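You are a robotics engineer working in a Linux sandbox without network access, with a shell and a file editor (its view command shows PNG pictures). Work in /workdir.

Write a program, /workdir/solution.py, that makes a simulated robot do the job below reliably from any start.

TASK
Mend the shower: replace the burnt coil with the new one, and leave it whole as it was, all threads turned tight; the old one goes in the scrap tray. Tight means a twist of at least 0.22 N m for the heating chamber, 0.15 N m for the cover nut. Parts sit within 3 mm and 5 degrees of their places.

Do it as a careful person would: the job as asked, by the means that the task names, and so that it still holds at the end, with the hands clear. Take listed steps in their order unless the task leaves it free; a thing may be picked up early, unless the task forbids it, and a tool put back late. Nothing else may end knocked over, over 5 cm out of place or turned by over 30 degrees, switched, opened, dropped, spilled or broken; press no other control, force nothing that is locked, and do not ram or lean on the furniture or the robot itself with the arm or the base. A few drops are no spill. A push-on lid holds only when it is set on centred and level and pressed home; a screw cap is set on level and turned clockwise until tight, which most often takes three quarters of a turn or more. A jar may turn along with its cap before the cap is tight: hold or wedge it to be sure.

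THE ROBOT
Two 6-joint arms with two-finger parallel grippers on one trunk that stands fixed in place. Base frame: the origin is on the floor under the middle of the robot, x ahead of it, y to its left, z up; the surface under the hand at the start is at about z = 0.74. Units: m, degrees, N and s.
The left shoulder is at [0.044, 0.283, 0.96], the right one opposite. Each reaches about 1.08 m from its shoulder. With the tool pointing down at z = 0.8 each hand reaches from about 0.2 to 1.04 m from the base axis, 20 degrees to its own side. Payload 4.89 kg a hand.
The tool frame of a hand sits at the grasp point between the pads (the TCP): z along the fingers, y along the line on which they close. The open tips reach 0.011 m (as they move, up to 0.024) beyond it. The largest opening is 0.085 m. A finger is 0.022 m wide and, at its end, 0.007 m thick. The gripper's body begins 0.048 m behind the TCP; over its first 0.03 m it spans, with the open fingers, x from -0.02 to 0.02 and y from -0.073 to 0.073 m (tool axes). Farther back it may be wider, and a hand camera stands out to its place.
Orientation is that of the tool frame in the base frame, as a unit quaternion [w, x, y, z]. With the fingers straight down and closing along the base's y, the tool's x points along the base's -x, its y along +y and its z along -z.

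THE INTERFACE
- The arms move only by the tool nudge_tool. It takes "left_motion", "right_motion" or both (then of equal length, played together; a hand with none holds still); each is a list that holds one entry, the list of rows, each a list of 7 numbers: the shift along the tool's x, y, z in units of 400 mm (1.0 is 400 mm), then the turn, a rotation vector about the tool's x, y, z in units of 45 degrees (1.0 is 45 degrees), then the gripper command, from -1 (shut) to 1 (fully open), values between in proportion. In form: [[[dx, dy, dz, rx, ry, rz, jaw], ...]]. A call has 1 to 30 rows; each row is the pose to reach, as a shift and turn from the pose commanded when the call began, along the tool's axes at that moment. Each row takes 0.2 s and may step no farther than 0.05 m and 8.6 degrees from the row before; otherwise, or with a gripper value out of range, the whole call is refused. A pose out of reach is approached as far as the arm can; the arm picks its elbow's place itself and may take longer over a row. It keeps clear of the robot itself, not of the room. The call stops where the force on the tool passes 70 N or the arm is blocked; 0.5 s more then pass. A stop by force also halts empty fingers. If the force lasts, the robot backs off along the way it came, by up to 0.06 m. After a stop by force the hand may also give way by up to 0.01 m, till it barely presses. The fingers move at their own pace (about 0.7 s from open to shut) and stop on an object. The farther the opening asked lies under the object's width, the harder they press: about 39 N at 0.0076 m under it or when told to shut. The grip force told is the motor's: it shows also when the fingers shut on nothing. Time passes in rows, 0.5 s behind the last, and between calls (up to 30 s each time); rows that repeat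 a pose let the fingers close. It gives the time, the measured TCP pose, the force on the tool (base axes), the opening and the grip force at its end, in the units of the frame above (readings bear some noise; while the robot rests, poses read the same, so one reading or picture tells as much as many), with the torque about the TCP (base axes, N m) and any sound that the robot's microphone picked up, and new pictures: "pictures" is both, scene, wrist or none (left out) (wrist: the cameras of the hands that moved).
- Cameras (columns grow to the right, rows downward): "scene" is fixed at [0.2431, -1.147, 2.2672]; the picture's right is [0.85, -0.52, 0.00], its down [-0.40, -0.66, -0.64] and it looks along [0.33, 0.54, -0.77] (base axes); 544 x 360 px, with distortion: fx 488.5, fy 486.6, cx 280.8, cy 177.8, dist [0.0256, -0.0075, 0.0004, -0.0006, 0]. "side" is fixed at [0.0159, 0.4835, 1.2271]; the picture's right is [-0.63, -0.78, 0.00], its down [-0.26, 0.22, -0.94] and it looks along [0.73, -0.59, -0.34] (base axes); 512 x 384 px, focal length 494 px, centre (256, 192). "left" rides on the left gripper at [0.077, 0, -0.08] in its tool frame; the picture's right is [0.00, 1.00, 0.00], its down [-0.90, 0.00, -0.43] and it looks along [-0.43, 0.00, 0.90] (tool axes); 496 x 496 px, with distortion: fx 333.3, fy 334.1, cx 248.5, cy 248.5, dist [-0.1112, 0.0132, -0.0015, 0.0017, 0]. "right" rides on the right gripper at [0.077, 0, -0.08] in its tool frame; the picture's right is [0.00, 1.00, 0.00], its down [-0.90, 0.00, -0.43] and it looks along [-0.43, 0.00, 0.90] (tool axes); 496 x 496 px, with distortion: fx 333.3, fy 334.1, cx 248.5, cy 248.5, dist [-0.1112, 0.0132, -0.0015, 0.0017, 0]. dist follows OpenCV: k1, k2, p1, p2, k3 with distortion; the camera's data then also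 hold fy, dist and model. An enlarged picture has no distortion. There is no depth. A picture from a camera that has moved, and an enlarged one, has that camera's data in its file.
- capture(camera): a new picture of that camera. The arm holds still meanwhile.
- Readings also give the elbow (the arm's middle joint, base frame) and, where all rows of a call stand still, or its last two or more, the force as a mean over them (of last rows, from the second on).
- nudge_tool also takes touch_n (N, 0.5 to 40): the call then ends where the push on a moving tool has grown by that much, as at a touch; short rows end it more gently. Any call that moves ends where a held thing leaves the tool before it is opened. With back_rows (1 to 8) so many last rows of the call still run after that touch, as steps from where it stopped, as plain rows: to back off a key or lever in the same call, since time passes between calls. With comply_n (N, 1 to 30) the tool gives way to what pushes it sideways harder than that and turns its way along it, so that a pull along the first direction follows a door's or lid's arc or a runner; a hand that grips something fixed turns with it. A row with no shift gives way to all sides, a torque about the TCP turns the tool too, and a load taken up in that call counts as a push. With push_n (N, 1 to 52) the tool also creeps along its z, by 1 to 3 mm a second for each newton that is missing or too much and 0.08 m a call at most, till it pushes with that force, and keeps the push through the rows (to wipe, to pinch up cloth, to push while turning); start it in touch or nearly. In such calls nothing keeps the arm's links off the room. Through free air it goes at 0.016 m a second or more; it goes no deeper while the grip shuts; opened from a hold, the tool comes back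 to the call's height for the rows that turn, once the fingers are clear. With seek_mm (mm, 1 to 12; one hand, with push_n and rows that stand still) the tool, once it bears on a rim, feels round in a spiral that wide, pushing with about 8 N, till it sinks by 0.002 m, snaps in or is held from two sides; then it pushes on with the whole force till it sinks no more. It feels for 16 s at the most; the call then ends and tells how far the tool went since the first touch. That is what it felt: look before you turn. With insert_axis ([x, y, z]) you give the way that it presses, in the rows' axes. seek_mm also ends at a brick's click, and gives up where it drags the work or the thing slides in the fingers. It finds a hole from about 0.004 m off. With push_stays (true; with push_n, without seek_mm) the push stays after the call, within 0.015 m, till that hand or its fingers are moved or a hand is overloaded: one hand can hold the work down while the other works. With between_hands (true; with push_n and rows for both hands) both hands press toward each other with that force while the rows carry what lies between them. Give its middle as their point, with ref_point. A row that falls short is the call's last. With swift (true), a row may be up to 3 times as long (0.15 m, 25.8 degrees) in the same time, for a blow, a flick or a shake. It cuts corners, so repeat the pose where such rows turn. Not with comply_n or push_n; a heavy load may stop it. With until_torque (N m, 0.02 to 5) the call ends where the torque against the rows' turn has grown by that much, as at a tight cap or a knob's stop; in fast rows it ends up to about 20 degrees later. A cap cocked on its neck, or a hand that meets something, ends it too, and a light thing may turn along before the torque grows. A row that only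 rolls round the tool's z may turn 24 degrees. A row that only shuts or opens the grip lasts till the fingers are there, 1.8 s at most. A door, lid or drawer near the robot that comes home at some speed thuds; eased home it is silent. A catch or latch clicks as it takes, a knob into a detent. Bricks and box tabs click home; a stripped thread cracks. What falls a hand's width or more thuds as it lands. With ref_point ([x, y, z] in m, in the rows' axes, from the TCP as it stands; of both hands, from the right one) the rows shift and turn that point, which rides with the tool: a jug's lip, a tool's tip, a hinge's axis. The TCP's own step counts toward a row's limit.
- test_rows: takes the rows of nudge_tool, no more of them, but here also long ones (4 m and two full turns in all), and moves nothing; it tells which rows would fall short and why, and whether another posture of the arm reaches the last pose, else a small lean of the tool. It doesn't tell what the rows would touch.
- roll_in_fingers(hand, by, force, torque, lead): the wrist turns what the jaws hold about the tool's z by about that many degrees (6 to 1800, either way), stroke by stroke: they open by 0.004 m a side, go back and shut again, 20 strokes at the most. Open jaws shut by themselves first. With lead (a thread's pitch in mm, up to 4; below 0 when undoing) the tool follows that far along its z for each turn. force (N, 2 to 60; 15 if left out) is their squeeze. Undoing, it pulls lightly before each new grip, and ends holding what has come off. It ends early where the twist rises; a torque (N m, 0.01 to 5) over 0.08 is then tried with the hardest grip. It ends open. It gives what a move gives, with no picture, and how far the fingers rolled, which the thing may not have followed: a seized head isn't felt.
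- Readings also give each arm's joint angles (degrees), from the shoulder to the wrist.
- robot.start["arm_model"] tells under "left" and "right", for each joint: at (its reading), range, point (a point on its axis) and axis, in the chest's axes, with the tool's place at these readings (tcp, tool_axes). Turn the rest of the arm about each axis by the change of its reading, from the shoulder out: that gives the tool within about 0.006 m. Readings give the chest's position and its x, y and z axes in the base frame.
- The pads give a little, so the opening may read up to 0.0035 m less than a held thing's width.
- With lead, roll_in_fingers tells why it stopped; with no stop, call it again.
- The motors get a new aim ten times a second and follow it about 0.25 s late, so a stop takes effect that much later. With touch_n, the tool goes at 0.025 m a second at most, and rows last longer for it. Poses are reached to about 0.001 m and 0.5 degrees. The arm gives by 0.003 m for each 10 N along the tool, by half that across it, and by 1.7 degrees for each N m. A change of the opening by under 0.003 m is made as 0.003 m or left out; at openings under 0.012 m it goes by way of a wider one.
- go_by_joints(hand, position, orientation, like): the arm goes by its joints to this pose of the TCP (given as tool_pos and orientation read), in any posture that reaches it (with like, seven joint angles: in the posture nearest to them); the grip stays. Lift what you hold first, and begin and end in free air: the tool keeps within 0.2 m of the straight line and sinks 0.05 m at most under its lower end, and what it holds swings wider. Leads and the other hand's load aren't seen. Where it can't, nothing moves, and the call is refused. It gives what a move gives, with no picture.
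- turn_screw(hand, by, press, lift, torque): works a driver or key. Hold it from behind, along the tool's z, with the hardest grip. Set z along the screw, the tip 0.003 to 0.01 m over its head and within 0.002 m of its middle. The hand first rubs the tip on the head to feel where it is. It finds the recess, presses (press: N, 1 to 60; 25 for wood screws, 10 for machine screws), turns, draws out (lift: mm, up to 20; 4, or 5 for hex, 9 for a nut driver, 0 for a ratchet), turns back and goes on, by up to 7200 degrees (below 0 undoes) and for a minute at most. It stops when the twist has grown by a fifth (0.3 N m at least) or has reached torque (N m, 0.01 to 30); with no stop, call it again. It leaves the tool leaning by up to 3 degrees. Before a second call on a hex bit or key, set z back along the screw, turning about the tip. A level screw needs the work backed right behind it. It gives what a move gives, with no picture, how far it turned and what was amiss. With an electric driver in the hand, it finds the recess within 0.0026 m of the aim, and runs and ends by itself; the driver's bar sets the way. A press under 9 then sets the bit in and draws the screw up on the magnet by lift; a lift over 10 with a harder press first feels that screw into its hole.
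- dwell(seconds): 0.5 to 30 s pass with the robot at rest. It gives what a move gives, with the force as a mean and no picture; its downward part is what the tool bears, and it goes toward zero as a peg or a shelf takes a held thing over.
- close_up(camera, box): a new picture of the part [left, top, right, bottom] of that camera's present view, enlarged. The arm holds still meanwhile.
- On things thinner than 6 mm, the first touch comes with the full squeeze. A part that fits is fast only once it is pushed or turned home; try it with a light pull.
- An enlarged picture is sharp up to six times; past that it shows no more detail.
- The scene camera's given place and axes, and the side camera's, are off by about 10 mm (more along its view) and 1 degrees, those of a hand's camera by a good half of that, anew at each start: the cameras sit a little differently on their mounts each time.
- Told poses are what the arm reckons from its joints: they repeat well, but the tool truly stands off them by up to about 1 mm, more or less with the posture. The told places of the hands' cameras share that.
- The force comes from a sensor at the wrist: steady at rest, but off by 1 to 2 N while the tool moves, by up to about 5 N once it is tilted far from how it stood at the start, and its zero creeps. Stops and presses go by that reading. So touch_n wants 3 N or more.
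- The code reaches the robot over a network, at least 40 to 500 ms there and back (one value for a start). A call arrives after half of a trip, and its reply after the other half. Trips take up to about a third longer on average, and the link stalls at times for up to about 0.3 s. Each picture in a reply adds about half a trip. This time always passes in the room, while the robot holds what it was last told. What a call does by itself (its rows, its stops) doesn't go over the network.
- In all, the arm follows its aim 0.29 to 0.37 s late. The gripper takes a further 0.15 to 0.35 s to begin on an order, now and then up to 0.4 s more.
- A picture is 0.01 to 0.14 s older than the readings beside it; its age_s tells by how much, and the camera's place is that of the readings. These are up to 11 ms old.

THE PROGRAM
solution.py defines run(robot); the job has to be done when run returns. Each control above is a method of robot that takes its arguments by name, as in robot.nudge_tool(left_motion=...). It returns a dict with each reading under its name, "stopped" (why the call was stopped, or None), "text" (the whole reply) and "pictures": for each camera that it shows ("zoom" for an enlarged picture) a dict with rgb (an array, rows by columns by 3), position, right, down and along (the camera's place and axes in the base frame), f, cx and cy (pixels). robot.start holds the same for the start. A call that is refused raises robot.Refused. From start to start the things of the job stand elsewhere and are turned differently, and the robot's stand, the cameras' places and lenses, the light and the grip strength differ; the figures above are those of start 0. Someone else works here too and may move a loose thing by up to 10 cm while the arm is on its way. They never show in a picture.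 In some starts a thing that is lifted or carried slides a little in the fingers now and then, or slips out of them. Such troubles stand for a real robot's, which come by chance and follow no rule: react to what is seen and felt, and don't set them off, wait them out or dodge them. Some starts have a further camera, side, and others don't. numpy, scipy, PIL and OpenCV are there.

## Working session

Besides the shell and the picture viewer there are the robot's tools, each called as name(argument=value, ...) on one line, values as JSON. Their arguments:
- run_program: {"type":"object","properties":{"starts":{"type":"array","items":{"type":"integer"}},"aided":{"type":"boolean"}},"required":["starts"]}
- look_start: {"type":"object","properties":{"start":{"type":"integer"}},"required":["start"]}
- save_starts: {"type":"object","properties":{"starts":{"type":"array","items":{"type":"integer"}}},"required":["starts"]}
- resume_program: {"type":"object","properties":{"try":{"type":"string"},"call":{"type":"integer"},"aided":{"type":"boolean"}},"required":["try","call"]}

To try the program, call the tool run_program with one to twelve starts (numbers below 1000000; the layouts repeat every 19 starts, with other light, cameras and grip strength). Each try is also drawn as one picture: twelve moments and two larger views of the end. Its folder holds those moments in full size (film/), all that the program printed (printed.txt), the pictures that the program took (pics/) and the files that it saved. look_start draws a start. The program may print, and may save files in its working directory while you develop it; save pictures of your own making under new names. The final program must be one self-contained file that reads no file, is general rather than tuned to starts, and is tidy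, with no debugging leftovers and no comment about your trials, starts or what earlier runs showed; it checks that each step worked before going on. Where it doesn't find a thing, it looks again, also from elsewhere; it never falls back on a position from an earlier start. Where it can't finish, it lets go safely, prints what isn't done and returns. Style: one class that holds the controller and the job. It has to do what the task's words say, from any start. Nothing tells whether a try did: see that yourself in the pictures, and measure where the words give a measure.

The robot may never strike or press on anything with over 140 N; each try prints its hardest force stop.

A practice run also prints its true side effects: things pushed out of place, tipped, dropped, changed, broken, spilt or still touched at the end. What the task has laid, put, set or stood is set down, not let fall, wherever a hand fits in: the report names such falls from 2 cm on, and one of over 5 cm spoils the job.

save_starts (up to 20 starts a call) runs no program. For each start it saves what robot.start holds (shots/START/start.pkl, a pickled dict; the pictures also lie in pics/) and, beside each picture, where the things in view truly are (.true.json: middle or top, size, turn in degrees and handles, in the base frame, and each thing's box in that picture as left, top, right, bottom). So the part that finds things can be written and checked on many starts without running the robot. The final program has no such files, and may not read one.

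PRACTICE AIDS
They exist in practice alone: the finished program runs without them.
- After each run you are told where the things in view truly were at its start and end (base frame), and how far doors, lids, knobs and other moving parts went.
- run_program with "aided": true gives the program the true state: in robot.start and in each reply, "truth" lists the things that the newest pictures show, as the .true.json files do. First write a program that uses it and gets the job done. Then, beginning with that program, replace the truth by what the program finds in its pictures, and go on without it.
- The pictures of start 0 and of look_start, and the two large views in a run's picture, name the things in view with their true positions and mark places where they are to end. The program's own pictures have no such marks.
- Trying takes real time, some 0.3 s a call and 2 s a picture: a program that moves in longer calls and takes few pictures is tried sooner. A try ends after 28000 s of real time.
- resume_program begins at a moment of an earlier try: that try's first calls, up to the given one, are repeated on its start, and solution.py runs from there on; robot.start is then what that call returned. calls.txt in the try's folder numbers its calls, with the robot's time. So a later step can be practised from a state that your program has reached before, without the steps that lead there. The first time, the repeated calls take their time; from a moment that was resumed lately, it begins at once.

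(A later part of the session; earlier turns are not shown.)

```bash
cd /workdir; wc -l dev/main.py; cat dev/main.py | sed -n 1,420p
```

```text
1280 dev/main.py
"""Mend an electric shower: swap its burnt coil for the new one and close it again.

The right arm does the work and sees with its hand camera.  Lengths are in metres and
angles in degrees.  A hand pose is (position, yaw, lean): the fingers close level, point
straight down at lean 0, and point along the yaw direction as the lean grows.
"""
from types import SimpleNamespace

import cv2
import numpy as np
from scipy import ndimage
from scipy.optimize import least_squares
from scipy.spatial import cKDTree
from scipy.spatial.transform import Rotation

UP = np.array([0.0, 0.0, 1.0])

# The robot.
ARM_AXIS = np.array([0.06, -0.42, 0.0])
SHOULDER_HEIGHT = 0.96
ARM_LENGTH = 0.817
WRIST_RANGE = 166
FULL_OPENING = 0.085
GIVE = 0.005  # how far the opening may read under the width of a held part
CAMERA_PLACE = np.array([0.077, 0.0, -0.08])
CAMERA_AXES = Rotation.from_euler("zy", [90, -25.5], degrees=True).as_matrix()
LEFT_REST, RIGHT_REST = np.array([0.35, 0.55, 1.15]), np.array([0.5, -0.4, 1.15])

# The map of the table, and the places from which the hand camera surveys it.
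NOMINAL_TABLE = 0.74
CELL = 0.004
GRID = np.stack(np.meshgrid(np.arange(0.2, 1.4, CELL), np.arange(-1.0, 0.8, CELL), [0.0],
                            indexing="ij"), -1)[:, :, 0]
LOOKOUTS = [(0.66, -0.45, 1.17), (0.66, -0.2, 1.17), (0.6, 0.08, 1.17)]
FURTHER_LOOKOUTS = [(0.5, -0.1, 1.17), (0.5, -0.6, 1.17), (0.72, -0.6, 1.15), (0.5, 0.25, 1.12)]

# Colours as (log red/green, log blue/green), measured from white.
TABLE_TINT = np.array([-0.22, -0.17])
WOOD, BRASS, RED, BLUE, GREY = (0.27, -0.36), (0.23, -1.0), (1.0, 0.0), (-0.75, 0.45), (0.0, 0.03)

# The shower: heights are above the table.
BODY_RADIUS, BODY_HEIGHT = 0.068, 0.083
FITTINGS = [((-0.075, 0.135), (-0.058, 0.058), 0.016),  # its board: along, across, height
            ((0.04, 0.13), (-0.14, 0.0), 0.04),  # its wires
            ((0.0, 0.15), (-0.035, 0.035), 0.07)]  # its pipe
FACE_HEIGHT = 0.150
HOLE_RINGS = np.array([0.027, 0.034, 0.041, 0.047])
SPRAY_HOLES = np.concatenate([
    radius * np.exp(2j * np.pi * (np.arange(count) + ring % 2 / 2) / count)
    for ring, (radius, count) in enumerate(zip(HOLE_RINGS, (20, 26, 32, 38)))])
TRAY_FLOOR = 0.004

# The work.
STROKE = 320  # the wrist's turn between two grips on a thread
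SLANT = 45  # the lean at which a coil is put in its socket
SEATED = 0.0025  # how near to its expected height a part must come to be in its place
TRIES = 8


def level(angle):
    """The level unit vector with this heading."""
    return np.array([np.cos(np.radians(angle)), np.sin(np.radians(angle)), 0.0])


def heading(vector):
    return np.degrees(np.arctan2(vector[1], vector[0]))


def wrap(angle):
    return (angle + 180) % 360 - 180


def level_distance(a, b):
    return np.linalg.norm((a - b)[..., :2], axis=-1)


def bearing(position):
    """The heading of the arm's plane when its wrist is over this position."""
    return heading(position - ARM_AXIS) - np.degrees(
        np.arcsin(0.134 / max(level_distance(position, ARM_AXIS), 0.2)))


def tool_axes(yaw, lean=0.0):
    turn = Rotation.from_euler("yz", [-lean, yaw], degrees=True)
    return turn.as_matrix() * [-1, 1, -1]


def finger_reach(opening):
    """How far the fingertips reach beyond the TCP."""
    return np.sqrt(0.0575 ** 2 - (opening / 2 - 0.0055) ** 2) - 0.033


def square_grid(half, step):
    """The points of a square round the origin, as complex numbers."""
    steps = np.arange(-half, half, step)
    return (steps + 1j * steps[:, None]).ravel()


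def rings(profile, foot, axis, count=48):
    """Points on the circles (height, radius) of a round part."""
    first = np.cross(axis, UP if abs(axis[2]) < 0.9 else level(0))
    first /= np.linalg.norm(first)
    angles = np.arange(count)[:, None] * 2 * np.pi / count
    circle = np.cos(angles) * first + np.sin(angles) * np.cross(axis, first)
    return np.concatenate([foot + height * axis + radius * circle for height, radius in profile])


def make_part(name, profile, tint, seat, grip, width, clear, lean=0, rest=0.0, pitch=0.0,
              tight=0.0, snaps=False):
    """A round part of the shower.

    profile: its outline as (height, radius) pairs; seat: height of its foot when fitted;
    grip, width, lean: how far above the foot, how wide and at what lean the fingers take it;
    clear: the lift from its seat that frees it; rest: how high it sits before it is turned or
    pressed home; tight: the torque that it is turned to.
    """
    return SimpleNamespace(
        name=name, profile=np.array(profile), tint=tint, seat=seat, grip=grip, width=width,
        clear=clear, lean=lean, rest=rest, pitch=pitch, tight=tight, snaps=snaps,
        length=profile[-1][0], radius=max(radius for _, radius in profile),
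        foot=None, axis=UP, floor=None, yaw=0.0, mounted=True, slides=0)


def placed(part, foot, axis=UP):
    """A part as it would be at another place."""
    return SimpleNamespace(**{**vars(part), "foot": foot, "axis": axis})


def middle(part):
    return part.foot + part.length / 2 * part.axis


class ShowerMender:
    """The controller of the right arm, its perception, and the job."""

    def __init__(self, robot):
        self.robot = robot
        self.state = dict(robot.start)
        self.aim = self.measured()
        self.opening = FULL_OPENING
        self.lens = robot.start["pictures"]["right"]
        self.camera_place, self.camera_axes = CAMERA_PLACE, CAMERA_AXES
        self.white = np.zeros(2)
        self.table = NOMINAL_TABLE
        self.bare = self.fixed = None
        self.shower = self.tray = self.held = None
        self.cover_yaw = 0.0

        self.nut = make_part(
            "cover nut", [(0, 0.016), (0.02, 0.016)], GREY,
            seat=0.171, grip=0.008, width=0.0315, clear=0.012,
            rest=0.0075, pitch=0.00125, tight=0.3)
        self.washer = make_part(
            "rubber washer", [(0, 0.0175), (0.008, 0.0175)], RED,
            seat=0.163, grip=0.0058, width=0.035, clear=0.02)
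        self.cover = make_part(
            "spray cover", [(0, 0.064), (0.04, 0.063), (0.074, 0.052), (0.0741, 0.02),
                            (0.087, 0.02)], GREY,
            seat=0.076, grip=0.0815, width=0.04, clear=0.107, lean=10)
        self.chamber = make_part(
            "heating chamber", [(0, 0.0265), (0.058, 0.0265), (0.07, 0.022), (0.0701, 0.004),
                                (0.108, 0.004)], BLUE,
            seat=0.075, grip=0.05, width=0.0525, clear=0.044,
            rest=0.005, pitch=0.0025, tight=0.45)
        self.burnt, self.coil = (make_part(
            name, [(0, 0.0085), (0.0069, 0.0085), (0.007, 0.0135), (0.051, 0.0135)], tint,
            seat=0.068, grip=0.031, width=0.0267, clear=0.015, lean=SLANT,
            rest=0.0022, snaps=True) for name, tint in (("burnt coil", GREY), ("new coil", BRASS)))
        self.coil.mounted = False
        self.casing = [self.nut, self.washer, self.cover, self.chamber]
        self.parts = self.casing + [self.burnt, self.coil]

    # ---------------------------------------------------------------- the job

    def run(self):
        steps = [("survey the table", self.survey), ("find the new coil", self.find, self.coil)]
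        steps += [(f"take off the {part.name}", self.take_off, part) for part in self.casing]
        steps += [("scrap the burnt coil", self.scrap_burnt_coil),
                  ("fit the new coil", self.fit_coil)]
        steps += [(f"fit the {part.name}", self.put_on, part) for part in self.casing[::-1]]
        try:
            self.rest_left_arm()
            while steps:
                self.persist(*steps[0][1:])
                steps.pop(0)
            print("The shower is mended.")
        except (RuntimeError, self.robot.Refused) as trouble:
            print(f"Stopped: {trouble}. Not done: {', '.join(step[0] for step in steps)}.")
        self.withdraw()

    def persist(self, step, *arguments):
        """Do a step; after trouble, empty the hand and begin the step again."""
        for tries_left in range(TRIES - 1, -1, -1):
            try:
                self.empty_hand()
                return step(*arguments)
            except RuntimeError as trouble:
                if not tries_left:
                    raise
                print(f"Trying again: {trouble}.")

    def empty_hand(self):
        if self.held and not self.held.part.mounted:
            self.park()
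        self.release()

    def withdraw(self):
        try:
            self.persist(self.travel, RIGHT_REST, 0)
        except (RuntimeError, self.robot.Refused) as trouble:
            print(f"The hand could not withdraw: {trouble}.")

    def take_off(self, part):
        """Put a part on the table if it is on the shower, and see how it lies there."""
        if part.mounted:
            self.dismount(part, part.lean)
            self.park()
        self.find(part)

    def scrap_burnt_coil(self):
        part = self.burnt
        if self.find_tray() and not part.mounted:
            part.foot = None
            return
        if part.mounted:
            self.dismount(part, self.lean_for_tray())
        else:
            self.find(part)
            self.pick_up(part)
        for _ in range(3):
            place, lean = self.tray_place(), self.resting_lean()
            self.travel(self.resting(place + 0.06 * UP, bearing(place), lean), bearing(place), lean)
            if self.see_tray(self.look()) is None:
                self.find_tray()
            if level_distance(place, self.tray_place()) < 0.012:
                break
        self.set_down(self.tray_place(), bearing(place))
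        if not self.find_tray():
            raise RuntimeError("the burnt coil is not in the tray")
        part.foot = None

    def fit_coil(self):
        """Take the lying coil at a slant, so that a turn of the wrist stands it up."""
        part = self.coil
        for _ in range(4):
            self.take_off(part)
            standing = part.axis[2] > 0.7
            grasp = (self.grasp(part, bearing(part.foot), SLANT) if standing
                     else self.grasp(part, heading(part.axis), -SLANT))
            if self.room(grasp, part) >= 0.012:
                self.seize(part, grasp)
                return self.mount(part, bearing(self.shower))
            self.pick_up(part)
            self.park()
        raise RuntimeError("the new coil does not lie so that it can be stood up")

    def put_on(self, part):
        """Put a part of the casing back on the shower."""
        self.take_off(part)
        self.pick_up(part)
        yaw = bearing(self.shower)
        if part.pitch:
            yaw += STROKE / 2
        elif part is self.cover:
            as_it_was = wrap(2 * (self.angles()[0] + self.cover_yaw - part.yaw - yaw)) / 2
            yaw += np.clip(as_it_was, -35, 35)
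        self.mount(part, yaw)

    # ---------------------------------------------------------------- work on the shower

    def seat(self, part):
        return self.shower + part.seat * UP

    def over_seat(self, part):
        return self.seat(part) + (part.clear + 0.018) * UP

    def gap(self, part):
        """How far above its seat the held part is."""
        return self.held_pose()[0][2] - self.seat(part)[2]

    def suppose_mounted(self, part):
        part.foot, part.axis, part.mounted = self.seat(part), UP, True

    def dismount(self, part, lean):
        self.suppose_mounted(part)
        yaw = bearing(self.shower) - (STROKE / 2 if part.pitch else 0)
        self.seize(part, self.grasp(part, yaw, lean))
        if part.pitch:
            self.unscrew(part)
        self.learn_hold()
        self.lift_off(part)
        self.has_slid()

    def lift_off(self, part):
        rise = self.over_seat(part)[2] - self.held_pose()[0][2]
        options = {"step": 0.003} if part.snaps else {"step": 0.005, "touch_n": 15}
        if self.move(self.aim[0] + rise * UP, **options):
            raise RuntimeError(f"the {part.name} does not come off")
        part.mounted = False

    def mount(self, part, yaw):
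        """Bring the held part over the shower, lower it into its place and make it fast."""
        position = self.carrying(self.over_seat(part), yaw, part.lean)
        self.travel(position, yaw, part.lean)
        self.settle(position, yaw, part.lean)
        if part.slides < 3 and self.has_slid():
            part.slides += 1
            raise RuntimeError(f"the {part.name} has slid in the fingers")
        part.mounted = True
        if not self.feel_into_place(part):
            self.lift_off(part)
            raise RuntimeError(f"the {part.name} does not go into its place")
        if part.pitch:
            self.screw_home(part)
        if part.snaps:
            self.press_home(part)
        self.release()
        self.suppose_mounted(part)

    def feel_into_place(self, part):
        for seeks_left in (2, 1, 0):
            self.lower(self.gap(part) - part.rest + 0.004)
            if not seeks_left or self.gap(part) - part.rest < SEATED:
                break
            self.play([self.aim] * 3, push_n=6, seek_mm=5, insert_axis=(-self.aim[1][2]).tolist())
        return abs(self.gap(part) - part.rest) < SEATED

    def press_home(self, part):
        """Press a coil into its socket until it snaps in."""
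        for _ in range(16):
            self.move(self.aim[0] - 0.002 * UP, hold=2)
            if "snap" in self.state["text"]:
                return
            if self.state["right_ft_force"][2] > 54:
                break
        raise RuntimeError(f"the {part.name} does not snap in")

    def unscrew(self, part):
        """Undo the held part stroke by stroke until a light pull lifts it."""
        for _ in range(12):
            self.spin(-STROKE, part.pitch)
            position, height = self.aim[0], self.measured()[0][2]
            self.move(position + 0.004 * UP, step=0.002)
            if self.measured()[0][2] - height > 0.0027:
                return
            self.move(position)
            self.regrip(part, STROKE)
        raise RuntimeError(f"the {part.name} does not unscrew")

    def screw_home(self, part):
        """Turn the held part down its thread, and then slowly on to its torque."""
        self.move(np.append(self.shower[:2], self.measured()[0][2] - 0.001), self.angles()[0], 0)
        for _ in range(12):
            firm = self.spin(self.wrist_room(), part.pitch, step=18, until_torque=part.tight / 3)
            if firm and self.tighten(part):
                break
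            self.regrip(part, self.wrist_room() - STROKE)
        else:
            raise RuntimeError(f"the {part.name} does not turn tight")
        if self.gap(part) > 0.0028:
            raise RuntimeError(f"the {part.name} is tight short of its seat")

    def tighten(self, part):
        """Turn on in small steps; true once the part's torque has been read twice."""
        if self.wrist_room() < 80:
            self.regrip(part, -100)
        reached = 0
        for _ in range(16):
            self.spin(5, part.pitch)
            reached += self.state["right_ft_torque"][2] >= part.tight
            if reached == 2:
                return True
        return False

    def wrist_room(self):
        """How far the wrist may still turn clockwise."""
        return STROKE / 2 - self.state["right_joint angles"][-1]

    def regrip(self, part, angle):
        position = np.append(self.shower[:2], self.aim[0][2])
        self.release(0.012)
        self.move(position, self.angles()[0], 0)
        self.spin(angle)
        self.close_on(part, part.width)

    # ---------------------------------------------------------------- taking and setting down

    @staticmethod
    def grasp(part, yaw, lean):
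        """The grasp (position, yaw, lean, width) across a part at its gripping height."""
        depth = finger_reach(part.width) - 0.004
        position = part.foot + part.grip * part.axis - depth * tool_axes(yaw, lean)[:, 2]
        return position, yaw, lean, part.width

    def standing_grasps(self, part):
        yaw = bearing(part.foot)
        if part is self.cover:
            yaw += wrap(2 * (bearing(self.shower) + part.yaw - self.cover_yaw - yaw)) / 2
        leans = (self.lean_for_tray(), 0) if part.snaps else (part.lean,)
        return [self.grasp(part, yaw + turn, lean)
                for lean in leans for turn in (0, 30, -30, 60, -60, 90, -90, 130, -130)]

    @staticmethod
    def lying_grasps(part):
        """Grasps across a lying part, and by its ends."""
        grasps = []
        for width, turns in ((part.width, (0, 180)), (part.length, (90, -90))):
            for lean in (0, 15, -15, 30, -30):
                sine, cosine = np.sin(np.radians(abs(lean))), np.cos(np.radians(lean))
                depth = (part.radius - 0.0035 - 0.011 * sine) / cosine - finger_reach(width)
                for yaw in heading(part.axis) + np.array(turns):
                    position = middle(part) + depth * tool_axes(yaw, lean)[:, 2]
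                    grasps.append((position, yaw, lean, width))
        return grasps

    def pick_up(self, part):
        """Seize a loose part with the first of the grasps that leave the hand the most room."""
        grasps = self.standing_grasps(part) if part.axis[2] > 0.7 else self.lying_grasps(part)
        rooms = [self.room(grasp, part) for grasp in grasps]
        if not max(rooms):
```

```bash
cd /workdir; sed -n 420,860p dev/main.py
```

```text
        if not max(rooms):
            raise RuntimeError(f"there is no room to take the {part.name}")
        self.seize(part, grasps[int(np.argmax(rooms))])

    def seize(self, part, grasp):
        """Come down on a part and grip it.  On the shower it may sit higher than its seat."""
        position, yaw, lean, width = grasp
        top = rings(part.profile, part.foot, part.axis)[:, 2].max() + part.mounted * part.clear
        above = position + min(top + 0.015 + finger_reach(width) - position[2], 0.08) * UP
        self.set_opening(width + 0.018)
        self.travel(above, yaw, lean)
        self.settle(above, yaw, lean)
        for _ in range(2):
            if not self.move(position, step=0.005, touch_n=6):
                break
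        short = self.measured()[0][2] - position[2]
        if short > 0.003:
            self.move(self.measured()[0] + 0.0015 * UP)
            if not part.mounted:
                raise RuntimeError(f"something is in the way at the {part.name}")
            part.foot = part.foot + (short + 0.0015) * UP
        self.close_on(part, width)
        if not part.mounted:
            self.learn_hold()

    def close_on(self, part, width):
        """Shut the fingers on a part and note how it sits in them."""
        self.set_opening(width - 0.007 if part is self.washer else 0)
        if not -GIVE < self.state["right_gripper_width"] - width < 0.003:
            self.set_opening(width + 0.018)
            part.mounted = False
            raise RuntimeError(f"the fingers missed the {part.name}")
        position, axes = self.measured()
        foot, axis = (part.foot - position) @ axes, part.axis @ axes
        foot[1] -= (foot + part.length / 2 * axis)[1]
        if abs(axis[1]) < 0.5:
            foot[1] = axis[1] = 0
        self.held = SimpleNamespace(part=part, foot=foot, axis=axis / np.linalg.norm(axis),
                                    width=width, marks=None)

    def held_pose(self):
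        position, axes = self.measured()
        return position + axes @ self.held.foot, axes @ self.held.axis

    def carrying(self, foot, yaw, lean):
        """The TCP position that puts the held part's foot at a place."""
        return foot - tool_axes(yaw, lean) @ self.held.foot

    def resting_lean(self):
        """The lean at which the held part stands, or else lies flat.  The new coil always lies."""
        x, y, z = self.held.axis
        if abs(y) > 0.5:
            return self.angles()[1]
        standing = np.degrees(np.arctan2(-x, -z))
        if abs(standing) < 52 and self.held.part is not self.coil:
            return standing
        return wrap(2 * standing + 180) / 2

    def resting(self, place, yaw, lean):
        """The TCP position at which the held part rests on a place."""
        part, axis = self.held.part, tool_axes(yaw, lean) @ self.held.axis
        if axis[2] < 0.7:
            place = place + part.radius * UP - part.length / 2 * axis
        return self.carrying(place, yaw, lean)

    def release(self, play=0.016):
        if self.held:
            part, width = self.held.part, self.held.width
            part.foot, part.axis = self.held_pose()
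            self.held = None
            self.set_opening(width + play)

    def note_drop(self):
        """Reckon with a part that has left the fingers: it is somewhere below them."""
        part = self.held.part
        part.foot, part.axis = self.held_pose()
        self.held = None
        part.mounted = level_distance(part.foot, self.shower) < 0.02
        if part.mounted:
            self.suppose_mounted(part)
        else:
            part.foot[2] = self.table
        raise RuntimeError(f"the {part.name} slipped out of the fingers")

    def lower(self, depth):
        """Go down until the held part rests on something, by this depth at the most."""
        end = self.aim[0] - depth * UP
        for _ in range(4):
            height = self.measured()[0][2]
            if not self.move(end, step=0.003, touch_n=4):
                return False
            if height - self.measured()[0][2] < 0.001 or self.measured()[0][2] - end[2] < 0.006:
                break
        return True

    def set_down(self, place, yaw):
        part = self.held.part
        for looks_left in (2, 1, 0):
            lean = self.resting_lean()
            self.travel(self.resting(place + 0.025 * UP, yaw, lean), yaw, lean)
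            if not (looks_left and self.has_slid()):
                break
        if not self.lower(0.035):
            raise RuntimeError(f"nothing bears the {part.name}")
        self.release()
        if part.axis[2] > 0.7 and abs(part.foot[2] - place[2]) < 0.0015:
            part.floor = part.foot[2]

    def park(self):
        """Set the held part down on a free piece of the table.

        The new coil is laid so that it can be taken at a slant from there.
        """
        part, lean = self.held.part, self.resting_lean()
        lying = heading(tool_axes(0, lean) @ self.held.axis)
        for place in self.free_places(part):
            yaws = [bearing(place)]
            if part is self.coil:
                yaws = [bearing(place) + turn - lying for turn in (0, 30, -30, 60, -60)
                        if self.fit_for_slant(part, place, bearing(place) + turn)]
            for yaw in yaws:
                grasp = self.resting(place, yaw, lean), yaw, lean, self.held.width
                if self.room(grasp, part, lowest=-0.005) >= 0.03:
                    return self.set_down(place, yaw)
        raise RuntimeError(f"there is no room for the {part.name}")

    def fit_for_slant(self, part, place, yaw):
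        lying = placed(part, place + part.radius * UP - part.length / 2 * level(yaw), level(yaw))
        return self.room(self.grasp(lying, yaw, -SLANT), part) >= 0.03

    # ---------------------------------------------------------------- room on the table

    def tray_place(self):
        return self.tray + TRAY_FLOOR * UP - 0.012 * level(heading(self.tray - ARM_AXIS))

    def tray_grasp(self, lean):
        place = self.tray_place()
        return self.grasp(placed(self.burnt, place), bearing(place), lean)

    def lean_for_tray(self):
        """The least lean with which the arm reaches the tray with ease."""
        for lean in (15, 25, 35):
            position, yaw, _, _ = self.tray_grasp(lean)
            if self.posture(position + 0.06 * UP, yaw, lean).stretch < 0.95:
                return lean
        return SLANT

    def free_places(self, part):
        """Places on the table for a part, the nearest to the shower first.

        The casing keeps out of the way of the leaning hand at the tray and at the socket.
        """
        taken = self.heights(0, part) > 0
        taken |= level_distance(GRID, self.tray) < 0.07
        for other in self.parts:
            if other is not part and other.foot is not None and not other.mounted:
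                taken |= level_distance(GRID, middle(other)) < other.radius + 0.04
        if not part.snaps:
            socket = placed(self.coil, self.seat(self.coil))
            for grasp in (self.tray_grasp(SLANT), self.grasp(socket, bearing(self.shower), SLANT)):
                points = self.hand_points(*grasp)
                taken[self.cells(points[points[:, 2] < self.table + part.length + 0.03])] = True
        free = ndimage.distance_transform_edt(~taken) * CELL > part.radius + 0.055
        free &= ndimage.distance_transform_edt(self.bare) * CELL > part.radius + 0.1
        places = GRID[::5, ::5][free[::5, ::5]] + self.table * UP
        reach = level_distance(places, ARM_AXIS)
        places = places[(reach > 0.42) & (reach < 0.82)]
        return places[np.argsort(level_distance(places, self.shower))]

    @staticmethod
    def cells(points):
        index = np.rint((points[..., :2] - GRID[0, 0, :2]) / CELL).astype(int)
        index = np.clip(index, 0, np.array(GRID.shape[:2]) - 1)
        return index[..., 0], index[..., 1]

    def heights(self, margin, without=None):
        """The height of what stands on each cell of the table, widened by a margin."""
        heights = self.fixed.copy()
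        held = self.held.part if self.held else None
        for part in self.parts:
            if part.foot is None or part is without or part is held:
                continue
            for height in np.union1d(part.profile[:, 0], np.arange(0, part.length, 0.01)):
                centre = part.foot + height * part.axis
                radius = np.interp(height, *part.profile.T)
                top = centre[2] + radius * np.hypot(*part.axis[:2]) - self.table
                row, column = self.cells(centre)
                span = np.s_[max(row - 20, 0):row + 21, max(column - 20, 0):column + 21]
                under = level_distance(GRID[span], centre) < radius + CELL / 2
                heights[span] = np.maximum(heights[span], top * under)
        size = 2 * int(round(margin / CELL)) + 1
        return cv2.dilate(heights, cv2.getStructuringElement(cv2.MORPH_ELLIPSE, (size, size)))

    def room(self, grasp, part, lowest=0.001):
        """The margin that a grasp leaves round the open hand; 0 if it is not possible."""
        position, yaw, lean, width = grasp
        posture = self.posture(position + 0.04 * UP, yaw, lean)
        if posture.stretch > 0.985 or abs(posture.wrist) > WRIST_RANGE:
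            return 0
        points = self.hand_points(position, yaw, lean, width + 0.018)
        above = points[:, 2] - self.table
        if above.min() < lowest:
            return 0
        for margin in (0.03, 0.02, 0.012, 0.008, 0.004, 0.001):
            under = self.heights(margin, part)[self.cells(points)]
            if not np.any((under > 0) & (above < under + margin / 2)):
                return margin
        return 0

    @staticmethod
    def posture(position, yaw, lean):
        """The arm at a hand pose: how stretched it is, its wrist's turn, and its low links."""
        axes = tool_axes(yaw, lean)
        outer = position - 0.242 * axes[:, 2]
        ahead, side = level(bearing(outer)), level(bearing(outer) + 90)
        back = np.cross(side, axes[:, 2])
        back /= np.linalg.norm(back)
        inner = outer + 0.1 * back
        out, rise = (inner - ARM_AXIS) @ ahead, inner[2] - SHOULDER_HEIGHT
        stretch = np.hypot(out, rise) / ARM_LENGTH
        slope = np.arccos(min(stretch, 1)) - np.arctan2(rise, out)
        forearm = np.sin(slope) * UP - np.cos(slope) * ahead
        links = [outer, inner, inner - 0.065 * side]
        links += [inner - 0.13 * side + length * forearm for length in np.arange(0, 0.35, 0.05)]
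        wrist = np.degrees(np.arctan2(np.cross(back, axes[:, 0]) @ axes[:, 2], back @ axes[:, 0]))
        return SimpleNamespace(stretch=stretch, wrist=wrist, links=np.array(links))

    def hand_points(self, position, yaw, lean, opening):
        """Points on the outside of the fingers, the gripper, its camera and the forearm."""
        opening = min(opening, FULL_OPENING)
        tip, half = finger_reach(opening), opening / 2
        points = [(x, side * y, tip - back)
                  for back, thick, wide in ((0, 0.007, 0.011), (0.012, 0.01, 0.011),
                                            (0.025, 0.016, 0.011), (0.04, 0.024, 0.015))
                  for side in (-1, 1) for y in (half, half + thick) for x in (-wide, 0, wide)]
        points += [(x, y, z) for x in (-0.02, 0.02) for z in (-0.035, -0.06, -0.08)
                   for y in np.linspace(-half - 0.032, half + 0.032, 7)]
        points += [CAMERA_PLACE + 0.024 * np.array([x, y, z])
                   for x in (-1, 0, 1) for y in (-1, 0, 1) for z in (-1, 1)]
        body = rings([(-0.1, 0.042), (-0.14, 0.042), (-0.18, 0.05)], np.zeros(3), UP, 12)
        hand = np.vstack([points, body]) @ tool_axes(yaw, lean).T + position
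        link = rings([(-0.06, 0), (-0.04, 0.05)], np.zeros(3), UP, 6)
        arm = self.posture(position, yaw, lean).links[:, None] + link
        return np.vstack([hand, arm.reshape(-1, 3)])

    # ---------------------------------------------------------------- motion

    def note(self, reply):
        self.state.update(reply)
        return reply.get("stopped")

    def measured(self, hand="right"):
        quaternion = np.roll(self.state[hand + "_orientation"], -1)
        return np.array(self.state[hand + "_tool_pos"]), Rotation.from_quat(quaternion).as_matrix()

    def angles(self):
        """The yaw and lean that the hand is told to hold; the yaw is unwound like the wrist."""
        position, axes = self.aim
        yaw = heading(axes[:, 1]) - 90
        lean = np.degrees(np.arctan2(axes[:, 2] @ level(yaw), -axes[2, 2]))
        return self.unwound(position, yaw), lean

    @staticmethod
    def unwound(position, yaw):
        return bearing(position) + wrap(yaw - bearing(position))

    @staticmethod
    def rows(start, poses, opening):
        position, axes = start
        return [[*((goal - position) @ axes / 0.4),
                 *(Rotation.from_matrix(axes.T @ goal_axes).as_rotvec(degrees=True) / 45),
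                 opening / FULL_OPENING * 2 - 1] for goal, goal_axes in poses]

    def send(self, rows, end, **options):
        """Play rows that lead to a pose, and keep track of the commanded pose."""
        start = self.aim
        stopped = self.note(self.robot.nudge_tool(right_motion=[np.array(rows).tolist()], **options))
        self.aim = self.measured() if stopped or "push_n" in options else end
        if stopped and "row's line" in stopped:
            way = end[0] - start[0]
            self.aim = start[0] + way * ((self.aim[0] - start[0]) @ way) / (way @ way), start[1]
        if self.held and ("left the tool" in (stopped or "")
                          or self.state["right_gripper_width"] < self.held.width - GIVE):
            self.note_drop()
        return stopped

    def play(self, poses, **options):
        for first in range(0, len(poses), 30):
            batch = poses[first:first + 30]
            stopped = self.send(self.rows(self.aim, batch, self.opening), batch[-1], **options)
            if stopped:
                return stopped
        return None

    @staticmethod
    def line(start, end, step):
        """Evenly spaced (x, y, z, yaw, lean) after start, up to end."""
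        change = end - start
        count = max(np.linalg.norm(change[:3]) / step, np.linalg.norm(change[3:]) / 7.5, 1)
        return np.linspace(start, end, int(np.ceil(count)) + 1)[1:]

    def move(self, position, yaw=None, lean=None, step=0.03, hold=0, **options):
        """Go in a straight line; tells why the move was stopped, if it was."""
        start = np.r_[self.aim[0], self.angles()]
        if yaw is None:
            poses = [(row[:3], self.aim[1]) for row in self.line(start, np.r_[position, start[3:]], step)]
        else:
            end = np.r_[position, self.unwound(position, yaw), lean]
            poses = [(row[:3], tool_axes(*row[3:])) for row in self.line(start, end, step)]
        return self.play(poses + poses[-1:] * hold, **options)

    def travel(self, position, yaw, lean=0):
        """Go to a pose in free air, over whatever stands in the way."""
        start = np.r_[self.aim[0], self.angles()]
        end = np.r_[position, self.unwound(position, yaw), lean]
        path = np.vstack([start, self.line(start, end, 0.03)])
        if self.fixed is not None and np.any(np.abs(end - start)[[0, 1, 3, 4]] > (0.005, 0.005, 3, 3)):
            heights = self.heights(0.016)
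            needed = np.array([row[2] + self.rise_needed(row, heights) for row in path])
            needed = ndimage.maximum_filter1d(needed - path[:, 2], 3) + path[:, 2]
            path[:, 2] = np.minimum(np.maximum.accumulate(needed),
                                    np.maximum.accumulate(needed[::-1])[::-1])
        corners = [start, *path, end]
        poses = [(row[:3], tool_axes(*row[3:])) for before, after in zip(corners, corners[1:])
                 if np.any(before != after) for row in self.line(before, after, 0.04)]
        if self.play(poses):
            raise RuntimeError("the arm met something on its way")
        if np.linalg.norm(self.measured()[0] - position) > 0.002:
            self.settle(position, yaw, lean)

    def rise_needed(self, row, heights):
        width = self.held.width if self.held else self.state["right_gripper_width"]
        points = self.hand_points(row[:3], row[3], row[4], width)
        if self.held:
            profile = [(0, 0), *self.held.part.profile]
            load = rings(profile, self.held.foot, self.held.axis, 16)
            points = np.vstack([points, load @ tool_axes(*row[3:]).T + row[:3]])
        return max(0, np.max(heights[self.cells(points)] + self.table + 0.012 - points[:, 2]))

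    def settle(self, position, yaw, lean):
        """Take up a nearby pose afresh, so that no error of earlier moves is kept."""
        axes = tool_axes(yaw, lean)
        try:
            self.note(self.robot.go_by_joints(
                hand="right", position=position.tolist(),
                orientation=np.roll(Rotation.from_matrix(axes).as_quat(), 1).tolist(),
                like=list(self.state["right_joint angles"])))
            self.aim = position, axes
        except self.robot.Refused:
            self.aim = self.measured()

    def spin(self, angle, pitch=0.0, step=22, **options):
        """Roll about the fingers' axis, clockwise from above, following a thread's pitch."""
        position, axes = self.aim
        advance = pitch * angle / 360
        shares = np.linspace(0, 1, int(np.ceil(abs(angle) / step)) + 1)[1:]
        jaw = self.opening / FULL_OPENING * 2 - 1
        rows = [[0, 0, share * advance / 0.4, 0, 0, share * angle / 45, jaw] for share in shares]
        turn = Rotation.from_euler("z", angle, degrees=True).as_matrix()
        return self.send(rows, (position + advance * axes[:, 2], axes @ turn), **options)

    def set_opening(self, opening):
        opening = min(opening, FULL_OPENING)
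        if opening != self.opening:
            self.opening = opening
            self.play([self.aim])

    def rest_left_arm(self):
        position, axes = self.measured("left")
        places = np.linspace(position, LEFT_REST, 20)[1:]
        rows = self.rows((position, axes), [(place, axes) for place in places], FULL_OPENING)
        self.note(self.robot.nudge_tool(left_motion=[np.array(rows).tolist()]))

    # ---------------------------------------------------------------- the hand camera

    def view(self, picture):
        """A picture with the pose of the hand that took it."""
        position = self.measured()[0]
        told = np.column_stack([picture[axis] for axis in ("right", "down", "along")])
        axes = Rotation.from_matrix(told @ CAMERA_AXES.T).as_matrix()
        matrix = np.array([[picture["f"], 0, picture["cx"]],
                           [0, picture.get("fy", picture["f"]), picture["cy"]], [0, 0, 1]])
        colour = np.log(cv2.GaussianBlur(picture["rgb"].astype(np.float32), (0, 0), 1) + 5)
        return SimpleNamespace(picture=picture, position=position, axes=axes, matrix=matrix,
                               distortion=np.array(picture.get("dist", np.zeros(5)), float),
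                               chroma=colour[..., [0, 2]] - colour[..., 1:2],
                               opening=self.state["right_gripper_width"])

    def look(self):
        reply = self.robot.capture(camera="right")
        self.note(reply)
        return self.view(reply["pictures"]["right"])

    def look_closely(self, point, size):
        """An enlarged picture of a square of this size round a point."""
        whole = self.view(self.lens)
        whole.axes = self.measured()[1]
        side = whole.chroma.shape[0]
        half = min(size / 2 / self.pixel_size(whole, point), side / 2)
        centre = np.clip(self.project(whole, point), half, side - half)
        reply = self.robot.close_up(camera="right", box=np.r_[centre - half, centre + half].astype(int).tolist())
        self.note(reply)
        return self.view(reply["pictures"]["zoom"])

    def eye(self, view):
        return view.position + view.axes @ self.camera_place, view.axes @ self.camera_axes

    def pixel_size(self, view, point):
        return np.linalg.norm(point - self.eye(view)[0]) / view.matrix[0, 0]

    def project(self, view, points):
        origin, axes = self.eye(view)
        local = (points - origin) @ axes
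        x, y = np.clip(np.moveaxis(local[..., :2] / np.maximum(local[..., 2:], 1e-3), -1, 0), -1.3, 1.3)
        k1, k2, p1, p2, k3 = view.distortion
        square = x * x + y * y
        gain = 1 + square * (k1 + square * (k2 + square * k3))
        flat = np.stack([x * gain + 2 * p1 * x * y + p2 * (square + 2 * x * x),
                         y * gain + 2 * p2 * x * y + p1 * (square + 2 * y * y)], -1)
        return flat * np.diag(view.matrix)[:2] + view.matrix[:2, 2]

    def indices(self, view, points):
        """The rows and columns of the pixels nearest to where points are seen."""
        limits = np.array(view.chroma.shape[1::-1]) - 1
        pixels = np.rint(np.clip(self.project(view, points), 0, limits)).astype(int)
        return pixels[..., 1], pixels[..., 0]

    @staticmethod
    def undistort(view, pixels):
        pixels = np.asarray(pixels, float).reshape(-1, 1, 2)
        return cv2.undistortPointsIter(pixels, view.matrix, view.distortion, None, None,
                                       (cv2.TERM_CRITERIA_COUNT, 20, 0))[:, 0]

    def onto_level(self, view, pixels, height):
        """Where the lines of sight through pixels meet a level plane."""
        origin, axes = self.eye(view)
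        flat = self.undistort(view, pixels)
        rays = np.c_[flat, np.ones(len(flat))] @ axes.T
        return origin + rays * (height - origin[2]) / np.minimum(rays[:, 2:], -1e-3)

    def from_above(self, view, mask, height):
```

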